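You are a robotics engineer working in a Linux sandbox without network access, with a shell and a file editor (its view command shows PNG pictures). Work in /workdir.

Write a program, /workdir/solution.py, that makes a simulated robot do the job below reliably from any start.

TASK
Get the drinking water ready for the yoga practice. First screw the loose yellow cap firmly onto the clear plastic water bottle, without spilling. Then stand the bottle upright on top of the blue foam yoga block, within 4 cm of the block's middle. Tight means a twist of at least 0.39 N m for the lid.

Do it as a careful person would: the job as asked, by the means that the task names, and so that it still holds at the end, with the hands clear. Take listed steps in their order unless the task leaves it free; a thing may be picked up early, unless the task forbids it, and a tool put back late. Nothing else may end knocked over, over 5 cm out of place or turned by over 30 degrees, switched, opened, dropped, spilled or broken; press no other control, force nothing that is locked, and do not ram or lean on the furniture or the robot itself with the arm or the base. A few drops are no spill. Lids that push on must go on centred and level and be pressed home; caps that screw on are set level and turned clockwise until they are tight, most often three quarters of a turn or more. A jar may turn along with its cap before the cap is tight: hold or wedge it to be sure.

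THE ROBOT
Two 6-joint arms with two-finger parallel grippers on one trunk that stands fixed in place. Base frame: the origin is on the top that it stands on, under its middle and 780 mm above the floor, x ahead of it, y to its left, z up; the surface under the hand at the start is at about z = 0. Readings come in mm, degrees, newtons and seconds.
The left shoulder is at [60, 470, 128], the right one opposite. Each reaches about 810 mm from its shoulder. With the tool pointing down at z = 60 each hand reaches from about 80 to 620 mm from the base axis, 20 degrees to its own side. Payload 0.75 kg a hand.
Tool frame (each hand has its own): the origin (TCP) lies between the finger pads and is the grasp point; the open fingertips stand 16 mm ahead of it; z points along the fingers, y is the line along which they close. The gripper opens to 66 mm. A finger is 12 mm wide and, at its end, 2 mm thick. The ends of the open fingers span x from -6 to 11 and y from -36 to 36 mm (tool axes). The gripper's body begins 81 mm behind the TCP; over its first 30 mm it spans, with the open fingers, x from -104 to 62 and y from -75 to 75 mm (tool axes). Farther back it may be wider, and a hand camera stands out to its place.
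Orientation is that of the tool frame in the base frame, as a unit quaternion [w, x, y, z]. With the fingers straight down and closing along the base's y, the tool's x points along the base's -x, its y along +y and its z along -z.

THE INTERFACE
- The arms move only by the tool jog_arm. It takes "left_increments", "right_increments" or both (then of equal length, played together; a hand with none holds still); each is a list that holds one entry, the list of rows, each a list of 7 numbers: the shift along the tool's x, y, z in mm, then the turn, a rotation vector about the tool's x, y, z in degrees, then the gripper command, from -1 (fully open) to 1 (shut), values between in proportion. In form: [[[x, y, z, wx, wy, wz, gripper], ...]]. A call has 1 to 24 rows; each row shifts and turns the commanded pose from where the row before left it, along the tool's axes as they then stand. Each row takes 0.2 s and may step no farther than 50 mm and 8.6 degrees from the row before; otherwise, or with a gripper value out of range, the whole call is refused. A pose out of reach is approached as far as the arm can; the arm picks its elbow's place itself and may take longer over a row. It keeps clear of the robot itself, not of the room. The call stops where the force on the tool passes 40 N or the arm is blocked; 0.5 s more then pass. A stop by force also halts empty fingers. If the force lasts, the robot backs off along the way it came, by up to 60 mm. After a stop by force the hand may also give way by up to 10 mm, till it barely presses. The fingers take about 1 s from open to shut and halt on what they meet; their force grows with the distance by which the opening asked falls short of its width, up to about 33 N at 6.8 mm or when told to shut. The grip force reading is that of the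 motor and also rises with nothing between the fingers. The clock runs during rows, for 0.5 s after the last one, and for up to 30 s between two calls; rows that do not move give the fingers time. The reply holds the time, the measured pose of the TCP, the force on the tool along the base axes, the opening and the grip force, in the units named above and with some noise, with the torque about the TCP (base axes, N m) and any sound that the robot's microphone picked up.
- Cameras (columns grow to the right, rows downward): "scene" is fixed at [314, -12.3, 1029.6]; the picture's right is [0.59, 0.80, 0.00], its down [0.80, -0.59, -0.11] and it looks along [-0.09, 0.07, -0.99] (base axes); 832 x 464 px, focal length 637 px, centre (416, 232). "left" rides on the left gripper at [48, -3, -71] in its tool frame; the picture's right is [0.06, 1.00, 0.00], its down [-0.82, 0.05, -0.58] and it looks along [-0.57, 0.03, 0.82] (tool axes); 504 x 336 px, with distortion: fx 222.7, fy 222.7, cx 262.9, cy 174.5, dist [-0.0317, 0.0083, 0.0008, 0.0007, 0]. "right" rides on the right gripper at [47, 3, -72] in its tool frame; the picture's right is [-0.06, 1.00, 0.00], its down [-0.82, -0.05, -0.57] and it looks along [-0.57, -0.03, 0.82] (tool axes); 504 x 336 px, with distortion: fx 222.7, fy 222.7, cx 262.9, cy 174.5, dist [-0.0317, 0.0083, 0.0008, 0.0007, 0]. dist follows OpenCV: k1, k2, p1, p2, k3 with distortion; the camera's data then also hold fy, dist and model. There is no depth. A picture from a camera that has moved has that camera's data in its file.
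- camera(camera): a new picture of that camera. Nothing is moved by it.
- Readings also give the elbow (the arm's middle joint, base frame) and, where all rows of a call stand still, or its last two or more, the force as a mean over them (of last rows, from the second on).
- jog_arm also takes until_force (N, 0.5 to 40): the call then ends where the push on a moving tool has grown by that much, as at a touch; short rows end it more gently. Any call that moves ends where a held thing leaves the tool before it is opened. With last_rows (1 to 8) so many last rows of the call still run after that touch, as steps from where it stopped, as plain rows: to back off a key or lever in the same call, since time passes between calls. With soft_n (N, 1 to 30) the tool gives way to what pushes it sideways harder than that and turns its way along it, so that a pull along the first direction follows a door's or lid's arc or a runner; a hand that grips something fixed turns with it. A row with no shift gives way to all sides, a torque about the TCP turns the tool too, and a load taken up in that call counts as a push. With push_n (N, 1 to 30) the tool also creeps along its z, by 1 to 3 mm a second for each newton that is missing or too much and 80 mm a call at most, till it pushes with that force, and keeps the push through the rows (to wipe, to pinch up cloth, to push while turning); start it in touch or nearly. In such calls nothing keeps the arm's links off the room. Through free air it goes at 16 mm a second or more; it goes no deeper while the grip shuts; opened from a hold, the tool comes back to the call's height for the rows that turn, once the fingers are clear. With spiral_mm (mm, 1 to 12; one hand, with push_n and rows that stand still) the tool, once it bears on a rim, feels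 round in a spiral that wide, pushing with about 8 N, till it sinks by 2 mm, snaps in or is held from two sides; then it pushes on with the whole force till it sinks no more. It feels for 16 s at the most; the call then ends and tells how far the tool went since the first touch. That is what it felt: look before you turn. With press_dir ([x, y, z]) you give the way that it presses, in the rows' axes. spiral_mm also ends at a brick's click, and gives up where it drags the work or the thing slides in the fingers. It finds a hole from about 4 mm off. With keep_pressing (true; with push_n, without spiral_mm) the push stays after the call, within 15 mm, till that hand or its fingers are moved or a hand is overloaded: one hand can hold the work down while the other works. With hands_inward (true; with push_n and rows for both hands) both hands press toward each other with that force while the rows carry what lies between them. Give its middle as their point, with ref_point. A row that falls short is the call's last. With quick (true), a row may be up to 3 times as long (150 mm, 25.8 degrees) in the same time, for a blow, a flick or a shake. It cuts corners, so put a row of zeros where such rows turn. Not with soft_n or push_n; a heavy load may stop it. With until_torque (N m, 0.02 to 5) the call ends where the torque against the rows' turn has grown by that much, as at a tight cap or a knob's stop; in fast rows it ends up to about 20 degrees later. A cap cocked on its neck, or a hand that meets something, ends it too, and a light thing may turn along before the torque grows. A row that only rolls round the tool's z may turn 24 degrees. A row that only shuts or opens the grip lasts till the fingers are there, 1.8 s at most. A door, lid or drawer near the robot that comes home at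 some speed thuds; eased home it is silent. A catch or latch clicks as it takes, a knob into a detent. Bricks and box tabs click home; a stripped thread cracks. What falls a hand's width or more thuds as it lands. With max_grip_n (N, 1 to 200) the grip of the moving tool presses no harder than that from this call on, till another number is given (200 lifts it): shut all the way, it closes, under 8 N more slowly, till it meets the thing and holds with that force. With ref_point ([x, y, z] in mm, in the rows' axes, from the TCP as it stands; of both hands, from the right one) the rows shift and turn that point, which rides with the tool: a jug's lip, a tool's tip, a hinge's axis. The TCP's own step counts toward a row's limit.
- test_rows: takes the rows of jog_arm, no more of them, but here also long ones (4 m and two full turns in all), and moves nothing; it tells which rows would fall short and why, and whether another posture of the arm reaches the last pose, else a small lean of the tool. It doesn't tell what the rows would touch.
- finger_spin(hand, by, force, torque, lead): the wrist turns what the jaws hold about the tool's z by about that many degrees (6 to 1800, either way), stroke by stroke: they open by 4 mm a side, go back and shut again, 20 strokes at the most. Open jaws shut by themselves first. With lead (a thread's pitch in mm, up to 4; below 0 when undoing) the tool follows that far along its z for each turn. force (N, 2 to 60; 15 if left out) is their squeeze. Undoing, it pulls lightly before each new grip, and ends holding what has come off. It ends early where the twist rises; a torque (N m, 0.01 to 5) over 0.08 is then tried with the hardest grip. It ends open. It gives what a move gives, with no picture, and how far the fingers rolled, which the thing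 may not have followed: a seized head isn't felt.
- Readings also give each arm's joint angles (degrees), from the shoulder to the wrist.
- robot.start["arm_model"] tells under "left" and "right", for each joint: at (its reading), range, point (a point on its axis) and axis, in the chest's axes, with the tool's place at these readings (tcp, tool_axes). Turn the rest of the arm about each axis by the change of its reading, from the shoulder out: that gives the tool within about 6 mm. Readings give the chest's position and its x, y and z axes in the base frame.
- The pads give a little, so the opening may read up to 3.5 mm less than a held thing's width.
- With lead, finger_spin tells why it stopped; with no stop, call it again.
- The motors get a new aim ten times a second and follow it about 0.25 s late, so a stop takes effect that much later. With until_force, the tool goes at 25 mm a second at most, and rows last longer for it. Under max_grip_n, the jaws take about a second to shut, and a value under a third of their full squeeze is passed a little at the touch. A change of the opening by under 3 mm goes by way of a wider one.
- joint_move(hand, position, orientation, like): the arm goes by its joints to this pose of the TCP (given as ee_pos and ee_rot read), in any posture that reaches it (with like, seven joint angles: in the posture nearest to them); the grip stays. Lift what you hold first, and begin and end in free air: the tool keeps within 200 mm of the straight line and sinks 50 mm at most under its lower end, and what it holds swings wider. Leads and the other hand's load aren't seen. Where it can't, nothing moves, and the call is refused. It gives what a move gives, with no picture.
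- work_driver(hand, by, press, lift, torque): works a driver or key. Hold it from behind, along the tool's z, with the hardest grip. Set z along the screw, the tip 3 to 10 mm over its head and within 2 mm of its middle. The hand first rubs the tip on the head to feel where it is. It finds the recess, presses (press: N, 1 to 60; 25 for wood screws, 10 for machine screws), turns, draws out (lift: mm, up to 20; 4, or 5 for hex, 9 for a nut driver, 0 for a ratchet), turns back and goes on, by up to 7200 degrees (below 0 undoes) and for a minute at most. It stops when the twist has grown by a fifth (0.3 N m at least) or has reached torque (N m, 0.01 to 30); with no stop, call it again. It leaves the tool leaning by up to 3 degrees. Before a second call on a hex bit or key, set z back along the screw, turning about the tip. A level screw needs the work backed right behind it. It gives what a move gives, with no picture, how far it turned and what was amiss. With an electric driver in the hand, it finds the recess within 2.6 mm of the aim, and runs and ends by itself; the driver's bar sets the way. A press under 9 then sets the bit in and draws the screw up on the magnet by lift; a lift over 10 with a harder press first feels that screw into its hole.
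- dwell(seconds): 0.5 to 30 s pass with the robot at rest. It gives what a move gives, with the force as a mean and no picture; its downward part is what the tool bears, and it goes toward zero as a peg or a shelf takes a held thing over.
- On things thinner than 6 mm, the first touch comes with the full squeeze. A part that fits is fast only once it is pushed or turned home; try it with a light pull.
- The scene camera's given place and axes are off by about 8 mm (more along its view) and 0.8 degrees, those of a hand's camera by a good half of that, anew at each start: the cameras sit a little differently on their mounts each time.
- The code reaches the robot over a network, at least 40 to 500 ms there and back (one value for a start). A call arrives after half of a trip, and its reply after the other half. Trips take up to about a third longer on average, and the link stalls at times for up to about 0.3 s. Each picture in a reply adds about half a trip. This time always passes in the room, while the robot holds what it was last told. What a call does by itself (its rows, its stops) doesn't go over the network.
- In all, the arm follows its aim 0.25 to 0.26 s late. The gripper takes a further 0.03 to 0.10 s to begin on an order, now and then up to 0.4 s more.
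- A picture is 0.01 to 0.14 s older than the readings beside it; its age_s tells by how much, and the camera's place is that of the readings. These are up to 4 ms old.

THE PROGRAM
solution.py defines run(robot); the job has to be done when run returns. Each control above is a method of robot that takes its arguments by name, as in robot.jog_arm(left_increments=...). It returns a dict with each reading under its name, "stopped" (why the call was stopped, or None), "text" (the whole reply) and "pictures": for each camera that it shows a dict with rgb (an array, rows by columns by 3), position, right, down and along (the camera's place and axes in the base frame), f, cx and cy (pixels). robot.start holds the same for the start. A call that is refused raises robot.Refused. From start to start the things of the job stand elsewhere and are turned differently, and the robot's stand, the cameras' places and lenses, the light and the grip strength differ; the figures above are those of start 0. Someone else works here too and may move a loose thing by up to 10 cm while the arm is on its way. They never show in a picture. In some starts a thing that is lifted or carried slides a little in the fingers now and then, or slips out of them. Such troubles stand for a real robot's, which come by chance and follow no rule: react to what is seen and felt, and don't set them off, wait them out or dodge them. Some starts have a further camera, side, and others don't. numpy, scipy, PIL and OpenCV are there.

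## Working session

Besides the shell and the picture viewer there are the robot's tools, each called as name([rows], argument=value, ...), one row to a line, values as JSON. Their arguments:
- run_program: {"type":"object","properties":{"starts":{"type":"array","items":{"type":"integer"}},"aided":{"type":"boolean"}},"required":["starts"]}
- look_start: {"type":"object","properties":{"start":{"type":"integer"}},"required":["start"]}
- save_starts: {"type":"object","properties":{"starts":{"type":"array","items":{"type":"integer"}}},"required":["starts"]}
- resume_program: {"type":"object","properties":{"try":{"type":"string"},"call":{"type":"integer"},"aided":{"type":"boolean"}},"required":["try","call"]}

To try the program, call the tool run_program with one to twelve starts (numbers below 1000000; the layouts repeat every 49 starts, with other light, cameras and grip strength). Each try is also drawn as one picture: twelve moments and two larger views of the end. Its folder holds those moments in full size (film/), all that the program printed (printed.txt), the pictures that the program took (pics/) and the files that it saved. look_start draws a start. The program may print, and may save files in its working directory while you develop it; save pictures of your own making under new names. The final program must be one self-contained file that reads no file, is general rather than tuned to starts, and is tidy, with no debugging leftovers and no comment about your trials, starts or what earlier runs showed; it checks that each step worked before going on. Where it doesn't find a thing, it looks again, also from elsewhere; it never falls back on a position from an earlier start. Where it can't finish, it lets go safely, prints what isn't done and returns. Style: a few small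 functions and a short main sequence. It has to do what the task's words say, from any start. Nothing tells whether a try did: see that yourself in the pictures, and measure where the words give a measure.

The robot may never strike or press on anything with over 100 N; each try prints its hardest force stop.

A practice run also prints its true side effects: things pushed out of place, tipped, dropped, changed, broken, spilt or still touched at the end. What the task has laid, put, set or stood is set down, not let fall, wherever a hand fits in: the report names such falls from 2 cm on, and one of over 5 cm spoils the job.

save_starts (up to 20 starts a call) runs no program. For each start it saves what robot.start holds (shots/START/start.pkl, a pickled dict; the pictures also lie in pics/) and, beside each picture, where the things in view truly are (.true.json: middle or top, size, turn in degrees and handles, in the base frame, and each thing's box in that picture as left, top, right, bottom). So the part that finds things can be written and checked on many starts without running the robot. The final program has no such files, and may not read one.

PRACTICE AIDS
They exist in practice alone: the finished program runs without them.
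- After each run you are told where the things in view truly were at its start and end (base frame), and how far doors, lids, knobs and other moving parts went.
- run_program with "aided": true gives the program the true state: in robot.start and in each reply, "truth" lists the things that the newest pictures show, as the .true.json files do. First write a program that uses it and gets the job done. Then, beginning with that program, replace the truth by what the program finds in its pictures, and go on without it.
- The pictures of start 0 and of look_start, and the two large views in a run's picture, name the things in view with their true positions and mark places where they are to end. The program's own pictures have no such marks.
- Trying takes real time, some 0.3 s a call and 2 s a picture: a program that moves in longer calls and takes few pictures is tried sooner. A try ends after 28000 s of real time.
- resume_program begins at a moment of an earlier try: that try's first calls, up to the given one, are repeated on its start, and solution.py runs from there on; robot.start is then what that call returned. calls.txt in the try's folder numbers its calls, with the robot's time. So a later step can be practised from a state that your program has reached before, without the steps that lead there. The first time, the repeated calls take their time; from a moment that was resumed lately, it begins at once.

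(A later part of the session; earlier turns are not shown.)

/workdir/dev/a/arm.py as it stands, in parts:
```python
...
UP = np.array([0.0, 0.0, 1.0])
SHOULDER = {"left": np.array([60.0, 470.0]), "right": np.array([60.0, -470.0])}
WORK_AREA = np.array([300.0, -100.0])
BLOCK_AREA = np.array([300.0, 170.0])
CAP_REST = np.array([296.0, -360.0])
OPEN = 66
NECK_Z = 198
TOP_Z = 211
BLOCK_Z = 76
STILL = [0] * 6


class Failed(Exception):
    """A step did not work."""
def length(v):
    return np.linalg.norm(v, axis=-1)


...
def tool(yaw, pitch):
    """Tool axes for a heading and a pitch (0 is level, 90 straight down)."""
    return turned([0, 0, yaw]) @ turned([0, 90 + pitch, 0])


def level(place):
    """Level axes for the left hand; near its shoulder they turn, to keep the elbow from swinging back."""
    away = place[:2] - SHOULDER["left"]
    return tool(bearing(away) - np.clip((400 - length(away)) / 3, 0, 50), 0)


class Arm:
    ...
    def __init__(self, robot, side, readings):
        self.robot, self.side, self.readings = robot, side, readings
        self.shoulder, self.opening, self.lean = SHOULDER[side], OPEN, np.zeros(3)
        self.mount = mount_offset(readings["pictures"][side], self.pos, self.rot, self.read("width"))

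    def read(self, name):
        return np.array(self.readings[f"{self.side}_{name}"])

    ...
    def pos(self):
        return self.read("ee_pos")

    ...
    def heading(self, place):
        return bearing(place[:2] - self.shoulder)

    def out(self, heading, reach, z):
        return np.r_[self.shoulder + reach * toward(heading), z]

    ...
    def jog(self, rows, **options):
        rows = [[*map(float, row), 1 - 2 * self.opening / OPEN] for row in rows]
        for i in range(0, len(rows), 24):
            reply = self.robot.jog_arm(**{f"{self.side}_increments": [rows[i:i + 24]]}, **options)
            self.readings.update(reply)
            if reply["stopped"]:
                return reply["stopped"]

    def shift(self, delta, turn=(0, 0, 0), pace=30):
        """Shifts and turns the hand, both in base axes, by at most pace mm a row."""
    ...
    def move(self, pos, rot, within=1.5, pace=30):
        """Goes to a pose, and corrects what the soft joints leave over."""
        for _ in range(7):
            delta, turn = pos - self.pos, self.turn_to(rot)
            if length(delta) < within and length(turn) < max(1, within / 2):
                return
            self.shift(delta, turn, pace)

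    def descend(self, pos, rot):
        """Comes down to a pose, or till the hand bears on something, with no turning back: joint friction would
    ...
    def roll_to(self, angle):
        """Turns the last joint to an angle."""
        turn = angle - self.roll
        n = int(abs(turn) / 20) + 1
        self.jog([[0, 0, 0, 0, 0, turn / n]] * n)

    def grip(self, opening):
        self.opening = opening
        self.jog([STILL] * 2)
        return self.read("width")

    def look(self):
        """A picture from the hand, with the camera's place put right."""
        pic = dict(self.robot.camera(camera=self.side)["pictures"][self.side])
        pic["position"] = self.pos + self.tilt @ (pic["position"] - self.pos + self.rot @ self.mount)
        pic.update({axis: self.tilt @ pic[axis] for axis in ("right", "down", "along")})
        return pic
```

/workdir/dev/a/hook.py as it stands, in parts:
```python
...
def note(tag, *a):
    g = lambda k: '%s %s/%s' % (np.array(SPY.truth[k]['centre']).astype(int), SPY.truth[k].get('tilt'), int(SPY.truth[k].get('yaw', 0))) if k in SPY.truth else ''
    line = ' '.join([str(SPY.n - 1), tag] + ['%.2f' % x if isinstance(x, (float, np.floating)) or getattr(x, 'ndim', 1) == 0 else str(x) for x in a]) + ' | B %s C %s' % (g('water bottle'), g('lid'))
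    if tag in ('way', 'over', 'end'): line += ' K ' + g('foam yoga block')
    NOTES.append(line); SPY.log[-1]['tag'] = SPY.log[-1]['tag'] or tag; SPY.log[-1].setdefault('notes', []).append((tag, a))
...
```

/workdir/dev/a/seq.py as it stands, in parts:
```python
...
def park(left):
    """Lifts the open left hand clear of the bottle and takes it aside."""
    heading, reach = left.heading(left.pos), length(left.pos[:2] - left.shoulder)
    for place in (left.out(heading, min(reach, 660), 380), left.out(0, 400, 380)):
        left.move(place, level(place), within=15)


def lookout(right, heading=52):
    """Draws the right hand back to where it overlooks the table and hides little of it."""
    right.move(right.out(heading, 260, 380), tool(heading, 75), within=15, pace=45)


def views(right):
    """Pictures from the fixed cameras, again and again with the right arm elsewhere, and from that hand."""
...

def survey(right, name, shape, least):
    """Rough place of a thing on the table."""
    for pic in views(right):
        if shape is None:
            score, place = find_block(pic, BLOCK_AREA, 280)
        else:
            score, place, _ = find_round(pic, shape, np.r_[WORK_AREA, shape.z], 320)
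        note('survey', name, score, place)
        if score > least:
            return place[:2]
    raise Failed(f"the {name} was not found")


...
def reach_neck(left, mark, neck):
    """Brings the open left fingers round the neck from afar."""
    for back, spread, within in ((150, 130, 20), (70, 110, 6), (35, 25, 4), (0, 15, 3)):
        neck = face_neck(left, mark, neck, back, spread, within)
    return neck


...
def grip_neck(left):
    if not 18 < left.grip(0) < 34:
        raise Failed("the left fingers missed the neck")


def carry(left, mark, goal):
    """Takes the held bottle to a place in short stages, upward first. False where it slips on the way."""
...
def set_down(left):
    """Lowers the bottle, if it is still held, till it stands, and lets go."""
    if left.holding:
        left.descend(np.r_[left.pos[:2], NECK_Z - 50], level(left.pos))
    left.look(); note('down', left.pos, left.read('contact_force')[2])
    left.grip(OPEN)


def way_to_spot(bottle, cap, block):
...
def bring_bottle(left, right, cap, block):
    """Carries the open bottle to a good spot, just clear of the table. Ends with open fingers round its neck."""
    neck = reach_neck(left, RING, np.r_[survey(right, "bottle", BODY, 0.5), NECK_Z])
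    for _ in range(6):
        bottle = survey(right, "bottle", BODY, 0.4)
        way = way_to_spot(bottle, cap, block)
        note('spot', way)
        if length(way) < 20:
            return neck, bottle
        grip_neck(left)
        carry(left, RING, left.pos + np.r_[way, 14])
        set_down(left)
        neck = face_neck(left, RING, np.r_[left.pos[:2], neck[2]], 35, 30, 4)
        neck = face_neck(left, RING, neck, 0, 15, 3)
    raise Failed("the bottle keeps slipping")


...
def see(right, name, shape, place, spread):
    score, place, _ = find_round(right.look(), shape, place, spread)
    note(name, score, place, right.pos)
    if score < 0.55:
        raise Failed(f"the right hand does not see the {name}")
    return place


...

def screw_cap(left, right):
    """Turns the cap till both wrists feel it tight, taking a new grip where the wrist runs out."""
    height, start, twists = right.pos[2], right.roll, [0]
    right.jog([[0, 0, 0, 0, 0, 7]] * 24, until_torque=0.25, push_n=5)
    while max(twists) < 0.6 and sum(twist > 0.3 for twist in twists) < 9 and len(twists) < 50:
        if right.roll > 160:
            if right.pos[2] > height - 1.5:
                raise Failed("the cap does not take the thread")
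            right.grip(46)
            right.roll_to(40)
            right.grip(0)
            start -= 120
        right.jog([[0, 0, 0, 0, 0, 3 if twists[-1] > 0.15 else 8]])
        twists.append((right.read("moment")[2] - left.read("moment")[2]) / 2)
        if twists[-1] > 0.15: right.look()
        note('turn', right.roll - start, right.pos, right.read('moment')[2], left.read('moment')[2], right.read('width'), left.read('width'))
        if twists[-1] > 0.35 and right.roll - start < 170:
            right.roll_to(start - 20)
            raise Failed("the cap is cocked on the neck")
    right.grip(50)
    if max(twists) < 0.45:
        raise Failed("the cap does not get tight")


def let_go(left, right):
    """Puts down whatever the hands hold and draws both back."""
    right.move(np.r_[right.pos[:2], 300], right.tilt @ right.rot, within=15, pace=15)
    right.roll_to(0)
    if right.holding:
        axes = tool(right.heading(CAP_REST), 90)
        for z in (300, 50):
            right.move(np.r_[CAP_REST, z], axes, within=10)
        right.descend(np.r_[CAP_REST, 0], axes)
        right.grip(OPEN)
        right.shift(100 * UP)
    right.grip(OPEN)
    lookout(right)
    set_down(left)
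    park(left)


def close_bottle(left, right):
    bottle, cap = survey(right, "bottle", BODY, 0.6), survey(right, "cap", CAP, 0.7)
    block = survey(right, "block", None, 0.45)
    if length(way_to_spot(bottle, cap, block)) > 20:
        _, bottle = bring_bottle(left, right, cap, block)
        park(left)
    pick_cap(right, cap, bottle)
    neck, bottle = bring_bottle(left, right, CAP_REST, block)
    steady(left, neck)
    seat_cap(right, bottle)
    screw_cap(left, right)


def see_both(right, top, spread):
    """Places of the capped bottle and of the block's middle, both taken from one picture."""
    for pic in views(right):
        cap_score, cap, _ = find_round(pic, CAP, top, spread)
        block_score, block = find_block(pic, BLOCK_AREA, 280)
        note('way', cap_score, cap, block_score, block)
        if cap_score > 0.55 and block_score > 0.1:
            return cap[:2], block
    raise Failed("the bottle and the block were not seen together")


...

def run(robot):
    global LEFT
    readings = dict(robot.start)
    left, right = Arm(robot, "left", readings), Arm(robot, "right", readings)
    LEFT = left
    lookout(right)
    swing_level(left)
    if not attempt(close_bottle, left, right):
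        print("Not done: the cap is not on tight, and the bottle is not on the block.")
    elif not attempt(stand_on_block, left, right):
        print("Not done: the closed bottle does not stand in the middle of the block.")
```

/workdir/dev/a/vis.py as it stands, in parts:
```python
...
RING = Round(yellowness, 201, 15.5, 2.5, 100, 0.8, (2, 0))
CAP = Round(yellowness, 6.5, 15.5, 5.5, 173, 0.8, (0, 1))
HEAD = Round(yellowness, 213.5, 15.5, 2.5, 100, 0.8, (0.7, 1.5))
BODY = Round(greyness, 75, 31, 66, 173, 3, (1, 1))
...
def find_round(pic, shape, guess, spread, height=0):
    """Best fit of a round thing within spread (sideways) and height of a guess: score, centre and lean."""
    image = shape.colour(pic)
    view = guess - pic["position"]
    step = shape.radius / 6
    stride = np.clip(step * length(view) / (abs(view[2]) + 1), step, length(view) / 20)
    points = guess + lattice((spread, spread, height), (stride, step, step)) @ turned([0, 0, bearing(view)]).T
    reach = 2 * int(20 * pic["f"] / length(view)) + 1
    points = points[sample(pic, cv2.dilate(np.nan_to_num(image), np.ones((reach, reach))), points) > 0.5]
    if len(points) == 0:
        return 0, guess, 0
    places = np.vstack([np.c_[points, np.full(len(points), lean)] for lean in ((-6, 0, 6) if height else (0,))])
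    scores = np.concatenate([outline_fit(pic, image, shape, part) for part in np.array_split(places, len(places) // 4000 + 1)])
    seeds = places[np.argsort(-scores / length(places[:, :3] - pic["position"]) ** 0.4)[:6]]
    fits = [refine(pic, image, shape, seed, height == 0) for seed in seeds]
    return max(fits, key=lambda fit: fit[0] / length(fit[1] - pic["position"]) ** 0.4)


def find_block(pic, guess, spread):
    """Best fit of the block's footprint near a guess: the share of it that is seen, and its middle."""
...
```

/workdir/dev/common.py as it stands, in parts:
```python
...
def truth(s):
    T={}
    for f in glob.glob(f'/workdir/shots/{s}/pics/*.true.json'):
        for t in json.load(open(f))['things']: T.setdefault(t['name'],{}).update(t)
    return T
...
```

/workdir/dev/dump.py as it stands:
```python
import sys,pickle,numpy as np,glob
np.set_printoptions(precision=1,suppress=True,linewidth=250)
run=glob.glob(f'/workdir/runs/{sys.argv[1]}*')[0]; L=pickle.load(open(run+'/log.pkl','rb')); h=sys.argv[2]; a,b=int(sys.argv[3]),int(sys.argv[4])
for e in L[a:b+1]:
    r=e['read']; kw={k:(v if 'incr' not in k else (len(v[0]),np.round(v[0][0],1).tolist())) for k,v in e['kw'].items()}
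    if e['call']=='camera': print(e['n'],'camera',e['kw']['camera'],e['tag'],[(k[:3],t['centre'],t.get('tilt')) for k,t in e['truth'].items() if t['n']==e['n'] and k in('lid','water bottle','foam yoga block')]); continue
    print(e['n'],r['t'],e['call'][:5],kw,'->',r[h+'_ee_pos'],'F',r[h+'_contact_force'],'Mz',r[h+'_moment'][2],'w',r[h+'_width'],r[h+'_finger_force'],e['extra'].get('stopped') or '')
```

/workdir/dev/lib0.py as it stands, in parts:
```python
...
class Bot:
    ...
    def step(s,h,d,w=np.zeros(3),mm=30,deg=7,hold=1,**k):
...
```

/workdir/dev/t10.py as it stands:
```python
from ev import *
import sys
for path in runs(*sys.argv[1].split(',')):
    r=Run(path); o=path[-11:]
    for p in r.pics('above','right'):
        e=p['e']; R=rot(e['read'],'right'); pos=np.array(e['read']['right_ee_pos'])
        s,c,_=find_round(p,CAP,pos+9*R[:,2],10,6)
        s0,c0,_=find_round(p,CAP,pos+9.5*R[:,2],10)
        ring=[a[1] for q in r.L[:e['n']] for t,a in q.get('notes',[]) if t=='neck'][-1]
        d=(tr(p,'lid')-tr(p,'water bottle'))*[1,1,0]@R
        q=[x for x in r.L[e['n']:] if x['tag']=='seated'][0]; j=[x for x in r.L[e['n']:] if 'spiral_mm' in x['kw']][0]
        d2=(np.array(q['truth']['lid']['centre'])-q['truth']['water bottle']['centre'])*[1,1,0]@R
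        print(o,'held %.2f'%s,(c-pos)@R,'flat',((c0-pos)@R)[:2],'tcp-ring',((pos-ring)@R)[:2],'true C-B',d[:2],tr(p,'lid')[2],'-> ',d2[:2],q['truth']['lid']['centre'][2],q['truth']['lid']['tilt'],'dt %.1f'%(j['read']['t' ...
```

```bash
cd /workdir/dev && export OMP_NUM_THREADS=1 && cat ev.py common.py && python3 t10.py 019,020,021 && python3 dump.py 021_start9 right 146 162
```

```text
from common import *
import time,os
exec(open('/workdir/dev/a/arm.py').read()+open('/workdir/dev/a/vis.py').read())
np.set_printoptions(precision=1,suppress=True,linewidth=220)
def runs(*ids): return sorted([r for i in ids for r in glob.glob(f'/workdir/runs/{i}_*') if os.path.exists(r+'/log.pkl')],key=lambda r:int(r.split('start')[1]))
def rot(read,h): return Rotation.from_quat(np.roll(read[h+'_ee_rot'],-1)).as_matrix()
class Run:
        s.path=path; s.start=int(path.split('start')[1]); s.L=pickle.load(open(path+'/log.pkl','rb'))
        f=path+'/mount.pkl'
        if not os.path.exists(f):
            e=s.L[0]; pickle.dump({h:mount_offset(dec(e['pics'][h]),np.array(e['read'][h+'_ee_pos']),rot(e['read'],h),e['read'][h+'_width']) for h in('left','right')},open(f,'wb'))
        s.mount=pickle.load(open(f,'rb'))
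    def pics(s,tag,cam=None):
        for e in s.L:
            if e['tag']==tag or tag is None:
                for c,p in e['pics'].items():
                    if cam in(None,c):
                        p=dec(p); p['cam']=c; p['e']=e
                        if c in s.mount: p['position']=p['position']+rot(e['read'],c)@s.mount[c]
                        yield p
def tr(p,name): return np.array(p['e']['truth'][name]['centre'])
import pickle, json, glob, numpy as np, cv2
from scipy.spatial.transform import Rotation as Rot
def load(s): return pickle.load(open(f'/workdir/shots/{s}/start.pkl','rb'))
def things(s,cam):
    return {t['name']:t for t in json.load(open(f'/workdir/shots/{s}/pics/000_{cam}.true.json'))['things']}
def truth(s):
    T={}
    for f in glob.glob(f'/workdir/shots/{s}/pics/*.true.json'):
        for t in json.load(open(f))['things']: T.setdefault(t['name'],{}).update(t)
    return T
def pic(run,name):
    p=json.load(open(f'{run}/pics/{name}.json')); p['rgb']=cv2.imread(f'{run}/pics/{name}.png')[:,:,::-1].copy()
    for k in ['position','right','down','along']: p[k]=np.array(p[k],float)
    return p
def axes(p): return np.array([p['right'],p['down'],p['along']],float).T
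def proj(p,X,R=None,t=None):
    R=axes(p) if R is None else R; t=p['position'] if t is None else t
    c=(np.asarray(X,float)-t)@R
    x,y=c[...,0]/c[...,2],c[...,1]/c[...,2]
    k1,k2,p1,p2,k3=p.get('dist',[0]*5)
    r2=x*x+y*y; g=1+k1*r2+k2*r2*r2+k3*r2**3
    return np.stack([p['cx']+p['f']*(x*g+2*p1*x*y+p2*(r2+2*x*x)),p['cy']+p.get('fy',p['f'])*(y*g+p1*(r2+2*y*y)+2*p2*x*y)],-1)
def log(run): return pickle.load(open(glob.glob(f'/workdir/runs/{run}*')[0]+'/log.pkl','rb'))
def dec(p): return dict(p,rgb=cv2.imdecode(p['rgb'],1))
def grid(ims,cols,scale=1,out='/workdir/dev/m.png',size=(504,336)):
    W,H=int(size[0]*scale),int(size[1]*scale); o=[]
    for im,tag in ims:
        if im.ndim==2: im=np.repeat(np.clip(im,0,255).astype(np.uint8)[...,None],3,2)
        k=min(W/im.shape[1],H/im.shape[0]); im=cv2.resize(im[:,:,::-1],None,fx=k,fy=k,interpolation=cv2.INTER_AREA if k<1 else cv2.INTER_CUBIC)
        c=np.zeros((H,W,3),np.uint8); c[:im.shape[0],:im.shape[1]]=im[:H,:W]; cv2.putText(c,str(tag),(3,H-6),0,0.5,(0,255,0),1); o.append(c)
    while len(o)%cols: o.append(np.zeros_like(o[0]))
    cv2.imwrite(out,np.vstack([np.hstack(o[i:i+cols]) for i in range(0,len(o),cols)]))
/020_start0 held 0.38 [ 0.3  1.4 10.7] flat [1.1 1.7] tcp-ring [2.3 0.1] true C-B [ 2.8 -0.2] 233.0 ->  [ 0.7 -0.7] 213.0 0 dt 7.5 moved [-1.9 -0.9 19.8]  it sank and be
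/020_start1 held 0.60 [-1.6 -0.1 12.9] flat [-0.1  0.2] tcp-ring [ 1.5 -1.3] true C-B [-1. -2.] 223.0 ->  [-1.4  0.2] 213.0 1 dt 7.7 moved [-2.3  2.3 10.5]  it sank and be
/020_start3 held 0.57 [ 1.8  0.3 11.2] flat [3.4 0.4] tcp-ring [-0.8 -2.6] true C-B [ 2.1 -0.8] 228.0 ->  [-0.7 -0.7] 213.0 1 dt 12.2 moved [-3.2  2.2 15.5]  it sank and be
/021_start4 held 0.60 [-0.4 -1.1 11.3] flat [ 0.7 -1.2] tcp-ring [ 0.9 -0.8] true C-B [ 1.4 -0.2] 222.0 ->  [0. 0.] 213.0 0 dt 18.6 moved [-3.3  1.2 11.9] 
/021_start6 held 0.54 [-2.7 -1.1 10.8] flat [-1.7 -1.4] tcp-ring [2.8 3.5] true C-B [-1.6 -1.2] 231.0 ->  [0. 0.] 213.0 0 dt 18.7 moved [ 0.6  1.  19.8] 
/021_start7 held 0.48 [ 2.6 -0.3 26.6] flat [-1.2  1.1] tcp-ring [-1.4  0.2] true C-B [-3.   2.7] 229.0 ->  [0. 0.] 213.0 0 dt 8.5 moved [ 3.4 -1.3 16.4]  it sank and be
/021_start8 held 0.61 [-1.7  1.1 11.1] flat [-0.8  0.8] tcp-ring [-0.7 -2.5] true C-B [-1.6  4.2] 232.0 ->  [1.4 0.1] 213.0 0 dt 8.6 moved [ 3.4 -2.7 19.2]  it sank and be
/021_start9 held 0.37 [-2.4 -2.1 13.8] flat [-1.1 -2. ] tcp-ring [-1.5  0.5] true C-B [ 0.6 -2.1] 226.0 ->  [ 2.  -3.6] 217.0 9 dt 18.0 moved [ 3.7 -1.7 10.8] 
146 camera right neck [('wat', [187.0, -57.0, 107.0], 0), ('foa', [398.0, 272.0, 38.0], 0), ('lid', [161.0, -70.0, 269.0], 1)]
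147 172.8 jog_a {'right_increments': (1, [-1.3, 4.5, 18.7, 0.7, -0.2, 0.0, 1.0])} -> [168.8, -78.9, 253.9] F [4.2, 18.4, 7.2] Mz -0.04 w 30.0 32.7 
148 173.7 jog_a {'right_increments': (1, [-5.1, 5.4, -6.6, 0.9, 1.0, -0.0, 1.0])} -> [169.5, -85.5, 258.3] F [5.4, 19.7, 9.7] Mz -0.01 w 30.0 32.8 
149 174.6 jog_a {'right_increments': (1, [-0.7, 0.0, -2.7, 0.3, 0.4, 0.0, 1.0])} -> [169.9, -86.1, 259.7] F [1.9, 12.0, 0.2] Mz -0.05 w 30.0 33.4 
150 camera right neck [('wat', [187.0, -57.0, 107.0], 0), ('foa', [398.0, 272.0, 38.0], 0), ('lid', [163.0, -76.0, 248.0], 1)]
151 176.3 jog_a {'right_increments': (3, [9.8, -0.1, -1.2, -0.1, 0.1, 0.0, 1.0])} -> [188.2, -71.7, 272.9] F [-6.9, -17.9, -11.0] Mz -0.03 w 29.9 32.8 
152 177.4 jog_a {'right_increments': (2, [3.4, -1.0, 5.8, -0.4, -0.6, 0.1, 1.0])} -> [191.7, -66.4, 261.4] F [-7.0, -17.4, -9.7] Mz -0.03 w 30.0 33.1 
153 178.6 jog_a {'right_increments': (2, [0.3, -0.3, 3.5, 0.0, -0.2, 0.0, 1.0])} -> [192.7, -64.2, 258.9] F [-0.5, 0.9, 5.1] Mz -0.07 w 30.0 32.3 
154 179.6 jog_a {'right_increments': (2, [-0.8, 0.2, 3.6, -0.1, -0.3, -0.0, 1.0])} -> [192.4, -64.9, 248.2] F [2.7, 7.8, 7.7] Mz 0.03 w 30.1 32.8 
155 180.8 jog_a {'right_increments': (2, [-0.4, -0.0, 3.5, 0.1, 0.1, -0.0, 1.0])} -> [192.7, -65.0, 237.3] F [4.7, 13.3, 7.2] Mz 0.03 w 30.1 32.9 
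156 camera right above [('wat', [187.0, -57.0, 107.0], 0), ('foa', [398.0, 272.0, 38.0], 0), ('lid', [186.0, -55.0, 226.0], 1)]
157 198.8 jog_a {'right_increments': (8, [0.0, 0.0, 0.0, 0.0, 0.0, 0.0, 1.0]), 'push_n': 8, 'spiral_mm': 5} -> [193.6, -61.9, 226.2] F [4.8, 0.5, 26.5] Mz -0.02 w 30.3 32.9 
158 camera right  [('wat', [188.0, -56.0, 107.0], 1), ('foa', [398.0, 272.0, 38.0], 0), ('lid', [187.0, -52.0, 217.0], 9)]
159 camera left seated [('wat', [188.0, -56.0, 107.0], 1), ('foa', [398.0, 272.0, 38.0], 0), ('lid', [187.0, -52.0, 217.0], 9)]
160 206.1 jog_a {'right_increments': (24, [0.0, 0.0, 0.0, 0.0, 0.0, 7.0, 1.0]), 'until_torque': 0.25, 'push_n': 5} -> [202.6, -64.7, 227.6] F [-2.2, -6.8, -5.7] Mz -0.08 w 30.5 33.0 stopped in row 14 (right hand): the torque grew by the amount asked; the commanded pose is now the measured one
161 207.0 jog_a {'right_increments': (1, [0.0, 0.0, 0.0, 0.0, 0.0, 8.0, 1.0])} -> [204.5, -65.8, 227.5] F [4.3, 7.5, 8.6] Mz 0.08 w 30.5 32.9 
162 207.9 jog_a {'right_increments': (1, [0.0, 0.0, 0.0, 0.0, 0.0, 8.0, 1.0])} -> [206.3, -67.5, 227.6] F [4.7, 3.1, 7.5] Mz 0.21 w 30.5 33.0 
```

```bash
cd /workdir/dev && for r in 020_start0 020_start1 020_start3 021_start4 021_start6 021_start7 021_start8; do echo $r; grep -E "above|seated|since the first|sank| turn " ../runs/$r/notes.txt | awk '/turn/{n++; if(n>2 && n%6) next} {print}' | cut -c1-200; done
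```

```text
020_start0
173 above [188.8 -36.4 242.4] [ 4.6 12.5  8.5] | B [187 -42 107] 0/107 C [189 -40 233] 1/-178
   ! 174 jog_arm stopped in row 8 (right hand): it sank and bears again, or is held from two sides; the commanded pose is now the measured one
176 seated [187.2 -37.2 222.6] 30.40 | B [187 -42 107] 0/107 C [187 -41 213] 0/-178
178 turn 143.50 [186.8 -40.4 220.7] 0.08 -0.10 30.30 51.60 | B [188 -41 107] 0/107 C [188 -41 212] 1/37
180 turn 267.30 [185.2 -37.6 218.6] -0.42 0.35 30.30 51.60 | B [188 -41 107] 0/107 C [188 -41 210] 0/-87
188 turn 276.10 [183.  -35.9 218.7] -0.54 0.35 29.80 51.20 | B [186 -41 107] 0/109 C [186 -41 210] 0/-93
200 turn 292.00 [179.6 -32.9 219.3] 0.84 -0.61 28.90 50.50 | B [185 -41 107] 1/109 C [183 -42 210] 1/-95
020_start1
147 above [233.6 -78.5 233.1] [ 7.1 17.   6.6] | B [237 -82 107] 0/179 C [235 -81 223] 1/-167
   ! 148 jog_arm stopped in row 8 (right hand): it sank and bears again, or is held from two sides; the commanded pose is now the measured one
150 seated [233.  -81.7 222.6] 30.00 | B [236 -82 107] 1/179 C [235 -83 213] 1/-168
152 turn 143.40 [234.4 -81.7 220.6] 0.03 0.07 30.00 51.20 | B [237 -82 107] 0/180 C [237 -83 212] 1/47
154 turn 253.40 [233.5 -81.6 218. ] -0.50 0.27 29.90 51.10 | B [236 -82 107] 0/-179 C [236 -83 210] 1/-64
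162 turn 258.00 [232.8 -81.5 218.1] 0.64 -0.46 29.90 50.90 | B [236 -82 107] 1/-180 C [235 -83 210] 1/-67
020_start3
116 above [196.5 -79.5 241.7] [ 4.5 13.4  7.7] | B [201 -81 107] 0/-103 C [202 -79 228] 2/-173
   ! 117 jog_arm stopped in row 8 (right hand): it sank and bears again, or is held from two sides; the commanded pose is now the measured one
119 seated [194.5 -83.  226.2] 29.90 | B [201 -82 107] 1/-103 C [200 -82 213] 1/-170
121 turn 143.40 [195.4 -82.9 224.1] 0.08 -0.01 29.90 52.10 | B [201 -81 107] 0/-103 C [201 -81 211] 0/46
123 turn 257.20 [193.7 -82.3 222.3] -0.44 0.34 29.70 51.80 | B [200 -81 107] 0/-101 C [200 -82 210] 1/-65
131 turn 264.90 [192.3 -81.8 222.5] 0.68 -0.49 29.90 51.30 | B [200 -81 107] 1/-101 C [199 -81 210] 1/-70
021_start4
118 above [219.7 -54.9 233.8] [ 7.6 19.   8.4] | B [216 -51 107] 0/176 C [217 -50 222] 1/-148
   ! 119 jog_arm {'the right tool went since the first touch': [-1.3, -2.0, -1.4]}
121 seated [217.5 -58.2 222. ] 30.10 | B [215 -52 107] 0/176 C [215 -52 213] 0/-145
123 turn 175.70 [217.8 -58.9 218.6] 0.11 -0.08 29.80 51.70 | B [216 -52 107] 0/176 C [216 -52 211] 1/42
124 turn 183.50 [217.8 -58.9 218.5] 0.06 -0.08 29.80 51.70 | B [216 -52 107] 0/176 C [216 -53 211] 1/34
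128 turn 215.40 [217.3 -58.8 217.9] 0.07 0.02 29.80 51.70 | B [216 -52 107] 1/176 C [216 -53 211] 1/2
136 turn 257.50 [217.  -58.8 217.6] 0.43 -0.21 29.80 51.70 | B [215 -52 107] 1/176 C [215 -53 210] 1/-40
148 turn 274.30 [217.3 -59.2 217.2] 0.78 -0.61 29.80 51.60 | B [215 -52 107] 1/175 C [215 -53 210] 1/-51
021_start6
132 above [226.  -80.  238.9] [2.7 8.7 6.9] | B [221 -84 107] 0/162 C [219 -84 231] 2/-170
   ! 133 jog_arm {'the right tool went since the first touch': [1.0, -0.8, -1.2]}
135 seated [228.4 -81.1 219.2] 29.90 | B [221 -84 107] 0/161 C [221 -84 213] 0/-171
137 turn 175.00 [228.  -85.8 217.1] 0.09 -0.14 29.80 51.70 | B [223 -84 107] 1/161 C [226 -85 212] 2/14
138 turn 182.90 [227.8 -85.7 217. ] 0.06 -0.13 29.80 51.50 | B [223 -84 107] 1/161 C [226 -85 211] 2/6
142 turn 214.80 [227.4 -85.4 216.7] 0.09 -0.10 29.80 51.50 | B [224 -84 107] 2/160 C [226 -87 211] 2/-26
151 turn 251.60 [227.4 -84.7 216.3] 0.39 -0.34 29.80 51.50 | B [223 -84 107] 2/160 C [225 -88 211] 3/-63
163 turn 268.80 [228.3 -85.8 215.9] 0.65 -0.54 30.00 51.50 | B [223 -84 107] 3/159 C [225 -89 211] 3/-75
021_start7
151 above [ 139.4 -152.4  241.2] [1.7 4.7 4.9] | B [ 136 -144  107] 0/58 C [ 136 -148  229] 1/158
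   ! 152 jog_arm stopped in row 8 (right hand): it sank and bears again, or is held from two sides; the commanded pose is now the measured one
154 seated [ 140.3 -149.5  224.7] 29.80 | B [ 137 -144  107] 0/57 C [ 137 -144  213] 0/158
156 turn 175.50 [ 139.9 -150.9  222.5] 0.08 -0.09 30.00 51.60 | B [ 138 -144  107] 0/57 C [ 138 -144  211] 0/-18
157 turn 183.50 [ 139.8 -150.8  222.4] 0.06 -0.08 30.00 51.60 | B [ 138 -144  107] 0/57 C [ 138 -144  211] 0/-26
161 turn 215.40 [ 139.6 -150.3  221.8] 0.05 -0.06 30.10 51.60 | B [ 138 -144  107] 0/57 C [ 138 -144  211] 0/-58
170 turn 252.20 [ 139.3 -149.3  221.3] 0.36 -0.27 30.10 51.10 | B [ 137 -143  107] 0/55 C [ 138 -144  210] 0/-96
182 turn 269.10 [ 139.8 -149.2  221. ] 0.72 -0.48 30.10 50.30 | B [ 138 -144  107] 0/51 C [ 138 -144  210] 0/-111
021_start8
139 above [ 129.2 -161.8  241.9] [1.2 3.8 5.7] | B [ 131 -155  107] 0/-171 C [ 133 -159  232] 1/135
   ! 140 jog_arm stopped in row 8 (right hand): it sank and bears again, or is held from two sides; the commanded pose is now the measured one
142 seated [ 128.5 -156.9  222.8] 29.80 | B [ 131 -155  107] 0/-171 C [ 132 -154  213] 0/134
144 turn 175.30 [ 128.7 -158.   220.2] 0.10 -0.13 29.80 54.40 | B [ 132 -154  107] 1/-171 C [ 133 -154  211] 1/-43
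145 turn 183.30 [ 128.7 -158.   220.1] 0.06 -0.14 29.80 54.40 | B [ 132 -154  107] 1/-171 C [ 133 -154  211] 1/-51
149 turn 215.40 [ 128.8 -157.8  219.6] 0.08 -0.12 29.80 54.40 | B [ 132 -154  107] 1/-171 C [ 133 -155  211] 1/-83
158 turn 252.00 [ 127.8 -157.8  219. ] 0.52 -0.41 29.80 54.30 | B [ 131 -154  107] 0/-171 C [ 132 -155  210] 1/-120
170 turn 269.30 [ 126.9 -156.   218.7] 0.70 -0.43 29.80 51.20 | B [ 131 -153  107] 0/179 C [ 131 -153  210] 0/-136
```

```bash
cd /workdir/dev && rm -rf a_old2 && cp -r a a_old2 && python3 - <<'E'
import re
p='a/seq.py'; s=open(p).read()
def rep(a,b):
    global s
    assert s.count(a)==1,(s.count(a),a); s=s.replace(a,b)
rep('''def survey(right, name, shape, least):
    """Rough place of a thing on the table."""''','''def survey(right, name, shape, least, near=WORK_AREA, spread=320):
    """Rough place of a thing on the table."""''')
rep("np.r_[WORK_AREA, shape.z], 320)","np.r_[near, shape.z], spread)")
rep('''        bottle = survey(right, "bottle", BODY, 0.4)''','''        bottle = survey(right, "bottle", BODY, 0.4, neck[:2], 65)''')
rep('''    if left.holding:
        left.descend(np.r_[left.pos[:2], NECK_Z - 50], level(left.pos))
    left.look(); note('down', left.pos, left.read('contact_force')[2])
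''','''    if left.holding:
        left.descend(np.r_[left.pos[:2], NECK_Z - 50], level(left.pos))
    if left.opening == 0:
        left.released = left.pos[:2]
        left.look(); note('down', left.pos, left.read('contact_force')[2])
''')
a=s.index('def screw_cap'); b=s.index('def close_bottle')
s=s[:a]+'''def screw_cap(left, right):
    """Turns the cap till both wrists feel it tight, taking a new grip where the wrist runs out."""
    height, start, twists = right.pos[2], right.roll, [0]
    right.jog([[0, 0, 0, 0, 0, 7]] * 24, until_torque=0.25, push_n=5)
    while max(twists) < 0.6 and sum(twist > 0.3 for twist in twists) < 9 and len(twists) < 50:
        turn = right.roll - start
        if turn < 200 and (twists[-1] > 0.35 or right.pos[2] > height + 1 - min(turn, 170) / 100):
            right.roll_to(start - 15)
            raise Failed("the cap does not take the thread")
        if right.roll > 160:
            right.grip(46)
            right.roll_to(40)
            right.grip(0)
            start -= 120
        right.jog([[0, 0, 0, 0, 0, 3 if twists[-1] > 0.15 else 8]])
        twists.append((right.read("moment")[2] - left.read("moment")[2]) / 2)
        if twists[-1] > 0.5: right.look()
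        note('turn', right.roll - start, right.pos, right.read('moment')[2], left.read('moment')[2], right.read('width'), left.read('width'))
    right.grip(50)
    if max(twists) < 0.45:
        raise Failed("the cap does not get tight")


def free_right(left, right):
    """Draws the right hand back, and lays the cap on the table if it still holds it."""
    right.move(np.r_[right.pos[:2], 300], right.tilt @ right.rot, within=15, pace=15)
    right.roll_to(0)
    if right.holding:
        axes = tool(right.heading(CAP_REST), 90)
        for z in (300, 60):
            right.move(np.r_[CAP_REST, z], axes, within=10)
        right.descend(np.r_[CAP_REST, 28], axes)
        right.jog([STILL] * 12, push_n=3)
        right.look(); note('laid', right.pos)
        right.grip(OPEN)
        right.shift(100 * UP)
    right.grip(OPEN)
    lookout(right)


def free_left(left, right):
    set_down(left)
    park(left)


'''+s[b:]
a=s.index('def see_both'); b=s.index('def run(')
s=s[:a]+'''def see_both(right, near, bases):
    """The capped bottle's foot and the block's middle, both from one picture.

    bases are the heights that the foot may have: the first if it is over the block, else the last.
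    """
    for pic in views(right):
        share, block = find_block(pic, BLOCK_AREA, 280)
        for base in bases:
            score, cap, _ = find_round(pic, CAP, np.r_[near, TOP_Z + base], 170)
            note('way', score, cap, share, block)
            if share > 0.1 and score > 0.55 and (base == bases[-1] or length(cap[:2] - block) < 95):
                return np.r_[cap[:2], base], block
    raise Failed("the bottle and the block were not seen together")


def lift_onto_block(left, right, way, base):
    """Carries the held bottle low up to the block, then up and over its middle, as the cameras see it."""
    goal = left.pos + np.r_[way, BLOCK_Z + 16 - base]
    stops = [left.pos + np.r_[way * (1 - 190 / length(way)), 14]] if length(way) > 200 else [left.pos]
    for stop in stops + [np.r_[stops[0][:2], goal[2]]]:
        if not carry(left, HEAD, stop):
            raise Failed("the bottle slid in the fingers")
    for _ in range(6):
        if carry(left, HEAD, goal):
            bottle, block = see_both(right, left.pos[:2], [BLOCK_Z + 16])
            note('over', left.pos, block - bottle[:2])
            if length(block - bottle[:2]) < 12:
                return
            goal[:2] = left.pos[:2] + block - bottle[:2]
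        elif left.holding:
            goal[2] += 10
        else:
            raise Failed("the bottle slipped out of the fingers")


def stand_on_block(left, right):
    bottle, block = see_both(right, left.released, [BLOCK_Z, 0])
    reach_neck(left, HEAD, bottle + NECK_Z * UP)
    grip_neck(left)
    lift_onto_block(left, right, block - bottle[:2], bottle[2])
    free_left(left, right)
    bottle, block = see_both(right, left.released, [BLOCK_Z, 0])
    note('end', block - bottle[:2])
    if length(block - bottle[:2]) > 25:
        raise Failed("the bottle does not stand in the block's middle")


def worked(step, left, right):
    try:
        step(left, right)
        return True
    except (Failed, left.robot.Refused) as error:
        print(f"{step.__name__}: {error}"); note('FAILED', str(error))
        return False


def attempt(step, left, right):
    """Runs a step and frees both hands; where it fails, begins it anew."""
    for _ in range(TRIES):
        done = worked(step, left, right)
        for free in (free_right, free_left):
            any(worked(free, left, right) for _ in range(3))
        if done:
            return True
    return False


'''+s[b:]
open(p,'w').write(s)
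p='a/arm.py'; s=open(p).read()
rep("STILL = [0] * 6\n","STILL = [0] * 6\nTRIES = 5\n")
rep("self.shoulder, self.opening, self.lean = SHOULDER[side], OPEN, np.zeros(3)","self.shoulder, self.opening, self.lean, self.released = SHOULDER[side], OPEN, np.zeros(3), WORK_AREA")
open(p,'w').write(s)
p='a/vis.py'; s=open(p).read()
rep("    reach = 2 * int(20","    points = points[length(points[:, :2]) > TRUNK]\n    reach = 2 * int(20")
open(p,'w').write(s)
p='a/arm.py'; s=open(p).read()
rep("OPEN = 66\n","TRUNK = 90\nOPEN = 66\n")
open(p,'w').write(s)
E
cat > a/exp.py <<'E'


TRIES = 9
VAR = [(3, 5), (8, 5), (3, 8), (5, 3)]
RNG = np.random.default_rng(1); COUNT = [0]
def seat_once(right, bottle, push, spiral, extra):
    if not right.holding:
        raise Failed("the cap slipped out of the fingers")
    right.roll_to(-150)
    right.move(np.r_[right.pos[:2], 290], tool(right.heading(right.pos) + 150, 90), within=15)
    ring = np.r_[bottle, RING.z]
    axes = tool(right.heading(ring) + 150, 90)
    for aside, above, spread in ((25, 80, 60), (30, 60, 15)):
        right.move(ring - aside * axes[:, 0] + above * UP, axes, within=2, pace=20)
        ring = see(right, "neck", RING, ring, spread)
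    ring = ring + extra
    right.move(ring + 60 * UP, axes, within=2, pace=10)
    right.descend(ring + 40 * UP, axes)
    right.look(); LEFT.look(); note('above', right.pos, right.read('contact_force'))
    right.jog([STILL] * 8, push_n=push, spiral_mm=spiral)
    right.look(); LEFT.look(); note('seated', right.pos, right.read('width'), push, spiral, right.read('contact_force'))
def seat_cap(right, bottle):
    while True:
        COUNT[0] += 1
        seat_once(right, bottle, *VAR[COUNT[0] % 4], np.r_[RNG.normal(0, 1.5, 2), 0])
        if COUNT[0] >= 9: return
        right.move(right.pos + 40 * UP, right.tilt @ right.rot, within=10, pace=10)
        right.look(); note('lifted', right.pos)
        if SPY.truth['lid']['tilt'] > 4: raise Failed('exp: cocked')
E
cat > build_exp.sh <<'E'
#!/bin/bash
cd /workdir/dev/a; cat arm.py vis.py seq.py exp.py hook.py > /workdir/solution.py; python3 -m py_compile /workdir/solution.py
E
chmod +x build_exp.sh; ./build_exp.sh; grep -n "level(" a/seq.py | head -20
```

```text
3:def swing_level(left):
14:        left.move(place, level(place), within=15)
49:        axes, before = level(neck), neck
94:        left.shift(ahead, left.turn_to(level(left.pos + ahead)), pace=7)
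103:        left.descend(np.r_[left.pos[:2], NECK_Z - 50], level(left.pos))
139:    left.descend(neck - 40 * UP, level(neck))
337:    swing_level(left)
```

run_program(starts=[5,9,10,11,12,13], aided=true)

```text
start 5: the program ran to its end; ended at 749 s after 604 calls; force stops 0; side effects: none; picture: runs/022_start5/film.png
truly, at the start (base frame, mm): water bottle middle [398.0, 22.0, 107.0], turned -88.0 degrees; foam yoga block middle [345.0, 334.0, 38.0], turned 0.0 degrees; flaxseed eye pillow middle [276.0, -525.0, 12.0]; cork yoga block middle [470.0, -550.0, 38.0], turned -2.0 degrees; lid middle [280.0, -150.0, 7.0], turned -90.0 degrees
truly, at the end (base frame, mm): water bottle middle [350.0, 349.0, 183.0], turned -91.0 degrees; foam yoga block middle [345.0, 334.0, 38.0], turned 0.0 degrees; lid middle [350.0, 349.0, 286.0], turned -24.0 degrees; hand towel middle [541.0, 570.0, 3.0]
close_bottle: the cap does not take the thread

start 9: the program ran to its end; ended at 714 s after 555 calls; force stops 5, the hardest at 40 N; side effects: none; picture: runs/022_start9/film.png
truly, at the start (base frame, mm): water bottle middle [349.0, 117.0, 107.0], turned -50.0 degrees; foam yoga block middle [398.0, 272.0, 38.0], turned -4.0 degrees; flaxseed eye pillow middle [276.0, -525.0, 12.0]; cork yoga block middle [470.0, -550.0, 38.0], turned -2.0 degrees
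truly, at the end (base frame, mm): water bottle middle [401.0, 274.0, 183.0], turned -40.0 degrees; foam yoga block middle [398.0, 272.0, 38.0], turned -4.0 degrees; lid middle [401.0, 274.0, 286.0], turned 40.0 degrees; hand towel middle [541.0, 570.0, 3.0]
close_bottle: stopped in row 5 (right hand): the force on the tool passed its limit at 40 N (the readings are from after the stop); the commanded pose is now the measured one
free_right: stopped in row 4 (right hand): the force on the tool passed its limit at 40 N (the readings are from after the stop); the commanded pose is now the measured one
free_right: stopped in row 3 (right hand): the force on the tool passed its limit at 40 N (the readings are from after the stop); the commanded pose is now the measured one
free_right: stopped in row 2 (left hand): the held thing left the tool; the commanded pose is now the measured one
free_left: stopped in row 3 (left hand): the force on the tool passed its limit at 40 N (the readings are from after the stop) (hand on the other arm); the commanded pose is now the measured one
free_left: stopped in row 5 (right hand): the force on the tool passed its limit at 40 N (the readings are from after the stop) (hand on the other arm); the commanded pose is now the measured one
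close_bottle: the right hand does not see the cap

start 10: the program ran to its end; ended at 465 s after 344 calls; force stops 7, the hardest at 40 N; side effects: none; picture: runs/022_start10/film.png
truly, at the start (base frame, mm): water bottle middle [433.0, 32.0, 107.0], turned 13.0 degrees; foam yoga block middle [224.0, 148.0, 38.0], turned 149.0 degrees; lid middle [280.0, -150.0, 7.0], turned -90.0 degrees
truly, at the end (base frame, mm): water bottle middle [178.0, -63.0, 107.0], turned -15.0 degrees; foam yoga block middle [224.0, 148.0, 38.0], turned 149.0 degrees; lid middle [298.0, -360.0, 7.0], turned -22.0 degrees; hand towel middle [541.0, 570.0, 3.0]
close_bottle: stopped in row 5 (right hand): the force on the tool passed its limit at 40 N (the readings are from after the stop); the commanded pose is now the measured one
free_right: stopped in row 5 (right hand): the force on the tool passed its limit at 40 N (the readings are from after the stop); the commanded pose is now the measured one
free_right: stopped in row 4 (right hand): the force on the tool passed its limit at 40 N (the readings are from after the stop); the commanded pose is now the measured one
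free_right: stopped in row 3 (right hand): the force on the tool passed its limit at 40 N (the readings are from after the stop); the commanded pose is now the measured one
free_left: stopped in row 8 (left hand): the force on the tool passed its limit at 40 N (the readings are from after the stop) (hand on the other arm); the commanded pose is now the measured one
free_left: stopped in row 5 (left hand): the force on the tool passed its limit at 40 N (the readings are from after the stop) (hand on the other arm); the commanded pose is now the measured one
free_left: stopped in row 2 (left hand): the force on the tool passed its limit at 40 N (the readings are from after the stop) (hand on the other arm); the commanded pose is now the measured one
close_bottle: the bottle was not found
close_bottle: the bottle was not found
close_bottle: the bottle was not found
close_bottle: the bottle was not found
close_bottle: the bottle was not found
close_bottle: the bottle was not found
close_bottle: the bottle was not found
close_bottle: the bottle was not found
Not done: the cap is not on tight, and the bottle is not on the block.

start 11: the program ran to its end; ended at 594 s after 492 calls; force stops 6, the hardest at 48 N; side effects: water bottle tipped; water bottle was dropped, not set down; picture: runs/022_start11/film.png
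truly, at the start (base frame, mm): water bottle middle [374.0, -52.0, 107.0], turned -5.0 degrees; foam yoga block middle [191.0, 95.0, 38.0], turned 165.0 degrees; lid middle [280.0, -200.0, 7.0], turned -90.0 degrees; hand towel middle [541.0, 520.0, 3.0]
truly, at the end (base frame, mm): water bottle middle [404.0, -406.0, 31.0], turned 85.0 degrees; foam yoga block middle [191.0, 95.0, 38.0], turned 165.0 degrees; hand towel middle [541.0, 520.0, 3.0]
close_bottle: exp: cocked
close_bottle: stopped in row 2 (right hand): the arm was blocked; the commanded pose is now the measured one
free_right: stopped in row 4 (right hand): the force on the tool passed its limit at 40 N (the readings are from after the stop); the commanded pose is now the measured one
free_right: stopped in row 4 (right hand): the force on the tool passed its limit at 40 N (the readings are from after the stop); the commanded pose is now the measured one
free_right: stopped in row 4 (right hand): the force on the tool passed its limit at 40 N (the readings are from after the stop); the commanded pose is now the measured one
close_bottle: the bottle was not found
free_right: stopped in row 6 (right hand): the force on the tool passed its limit at 43 N (the readings are from after the stop); the commanded pose is now the measured one
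free_right: stopped in row 6 (right hand): the force on the tool passed its limit at 48 N (the readings are from after the stop); the commanded pose is now the measured one
close_bottle: the bottle was not found
close_bottle: the bottle was not found
close_bottle: the bottle was not found
close_bottle: the bottle was not found
close_bottle: the bottle was not found
close_bottle: the bottle was not found
Not done: the cap is not on tight, and the bottle is not on the block.

start 12: the program ran to its end; ended at 603 s after 458 calls; force stops 0; side effects: none; picture: runs/022_start12/film.png
truly, at the start (base frame, mm): water bottle middle [297.0, -26.0, 107.0], turned -179.0 degrees; foam yoga block middle [270.0, 184.0, 38.0], turned -36.0 degrees; lid middle [230.0, -200.0, 7.0], turned -90.0 degrees
truly, at the end (base frame, mm): water bottle middle [275.0, 181.0, 183.0], turned -177.0 degrees; foam yoga block middle [270.0, 184.0, 38.0], turned -36.0 degrees; lid middle [275.0, 181.0, 286.0], turned -173.0 degrees; hand towel middle [491.0, 520.0, 3.0]
close_bottle: the right hand does not see the cap

start 13: the program ran to its end; ended at 946 s after 576 calls; force stops 0; side effects: water bottle/cap was dropped, not set down; picture: runs/022_start13/film.png
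truly, at the start (base frame, mm): water bottle middle [411.0, -73.0, 107.0], turned 121.0 degrees; foam yoga block middle [159.0, 230.0, 38.0], turned 5.0 degrees; lid middle [230.0, -200.0, 7.0], turned -90.0 degrees
truly, at the end (base frame, mm): water bottle middle [355.0, -156.0, 107.0], turned 111.0 degrees; foam yoga block middle [159.0, 230.0, 38.0], turned 5.0 degrees; hand towel middle [491.0, 520.0, 3.0]
close_bottle: stopped in row 9 (right hand): the held thing left the tool; the commanded pose is now the measured one
close_bottle: exp: cocked
close_bottle: the cap does not take the thread
free_right: stopped in row 8 (right hand): the held thing left the tool; the commanded pose is now the measured one
close_bottle: the cap was not found
close_bottle: the cap was not found
close_bottle: the cap was not found
close_bottle: the cap was not found
close_bottle: the cap was not found
close_bottle: the cap was not found
Not done: the cap is not on tight, and the bottle is not on the block.
```

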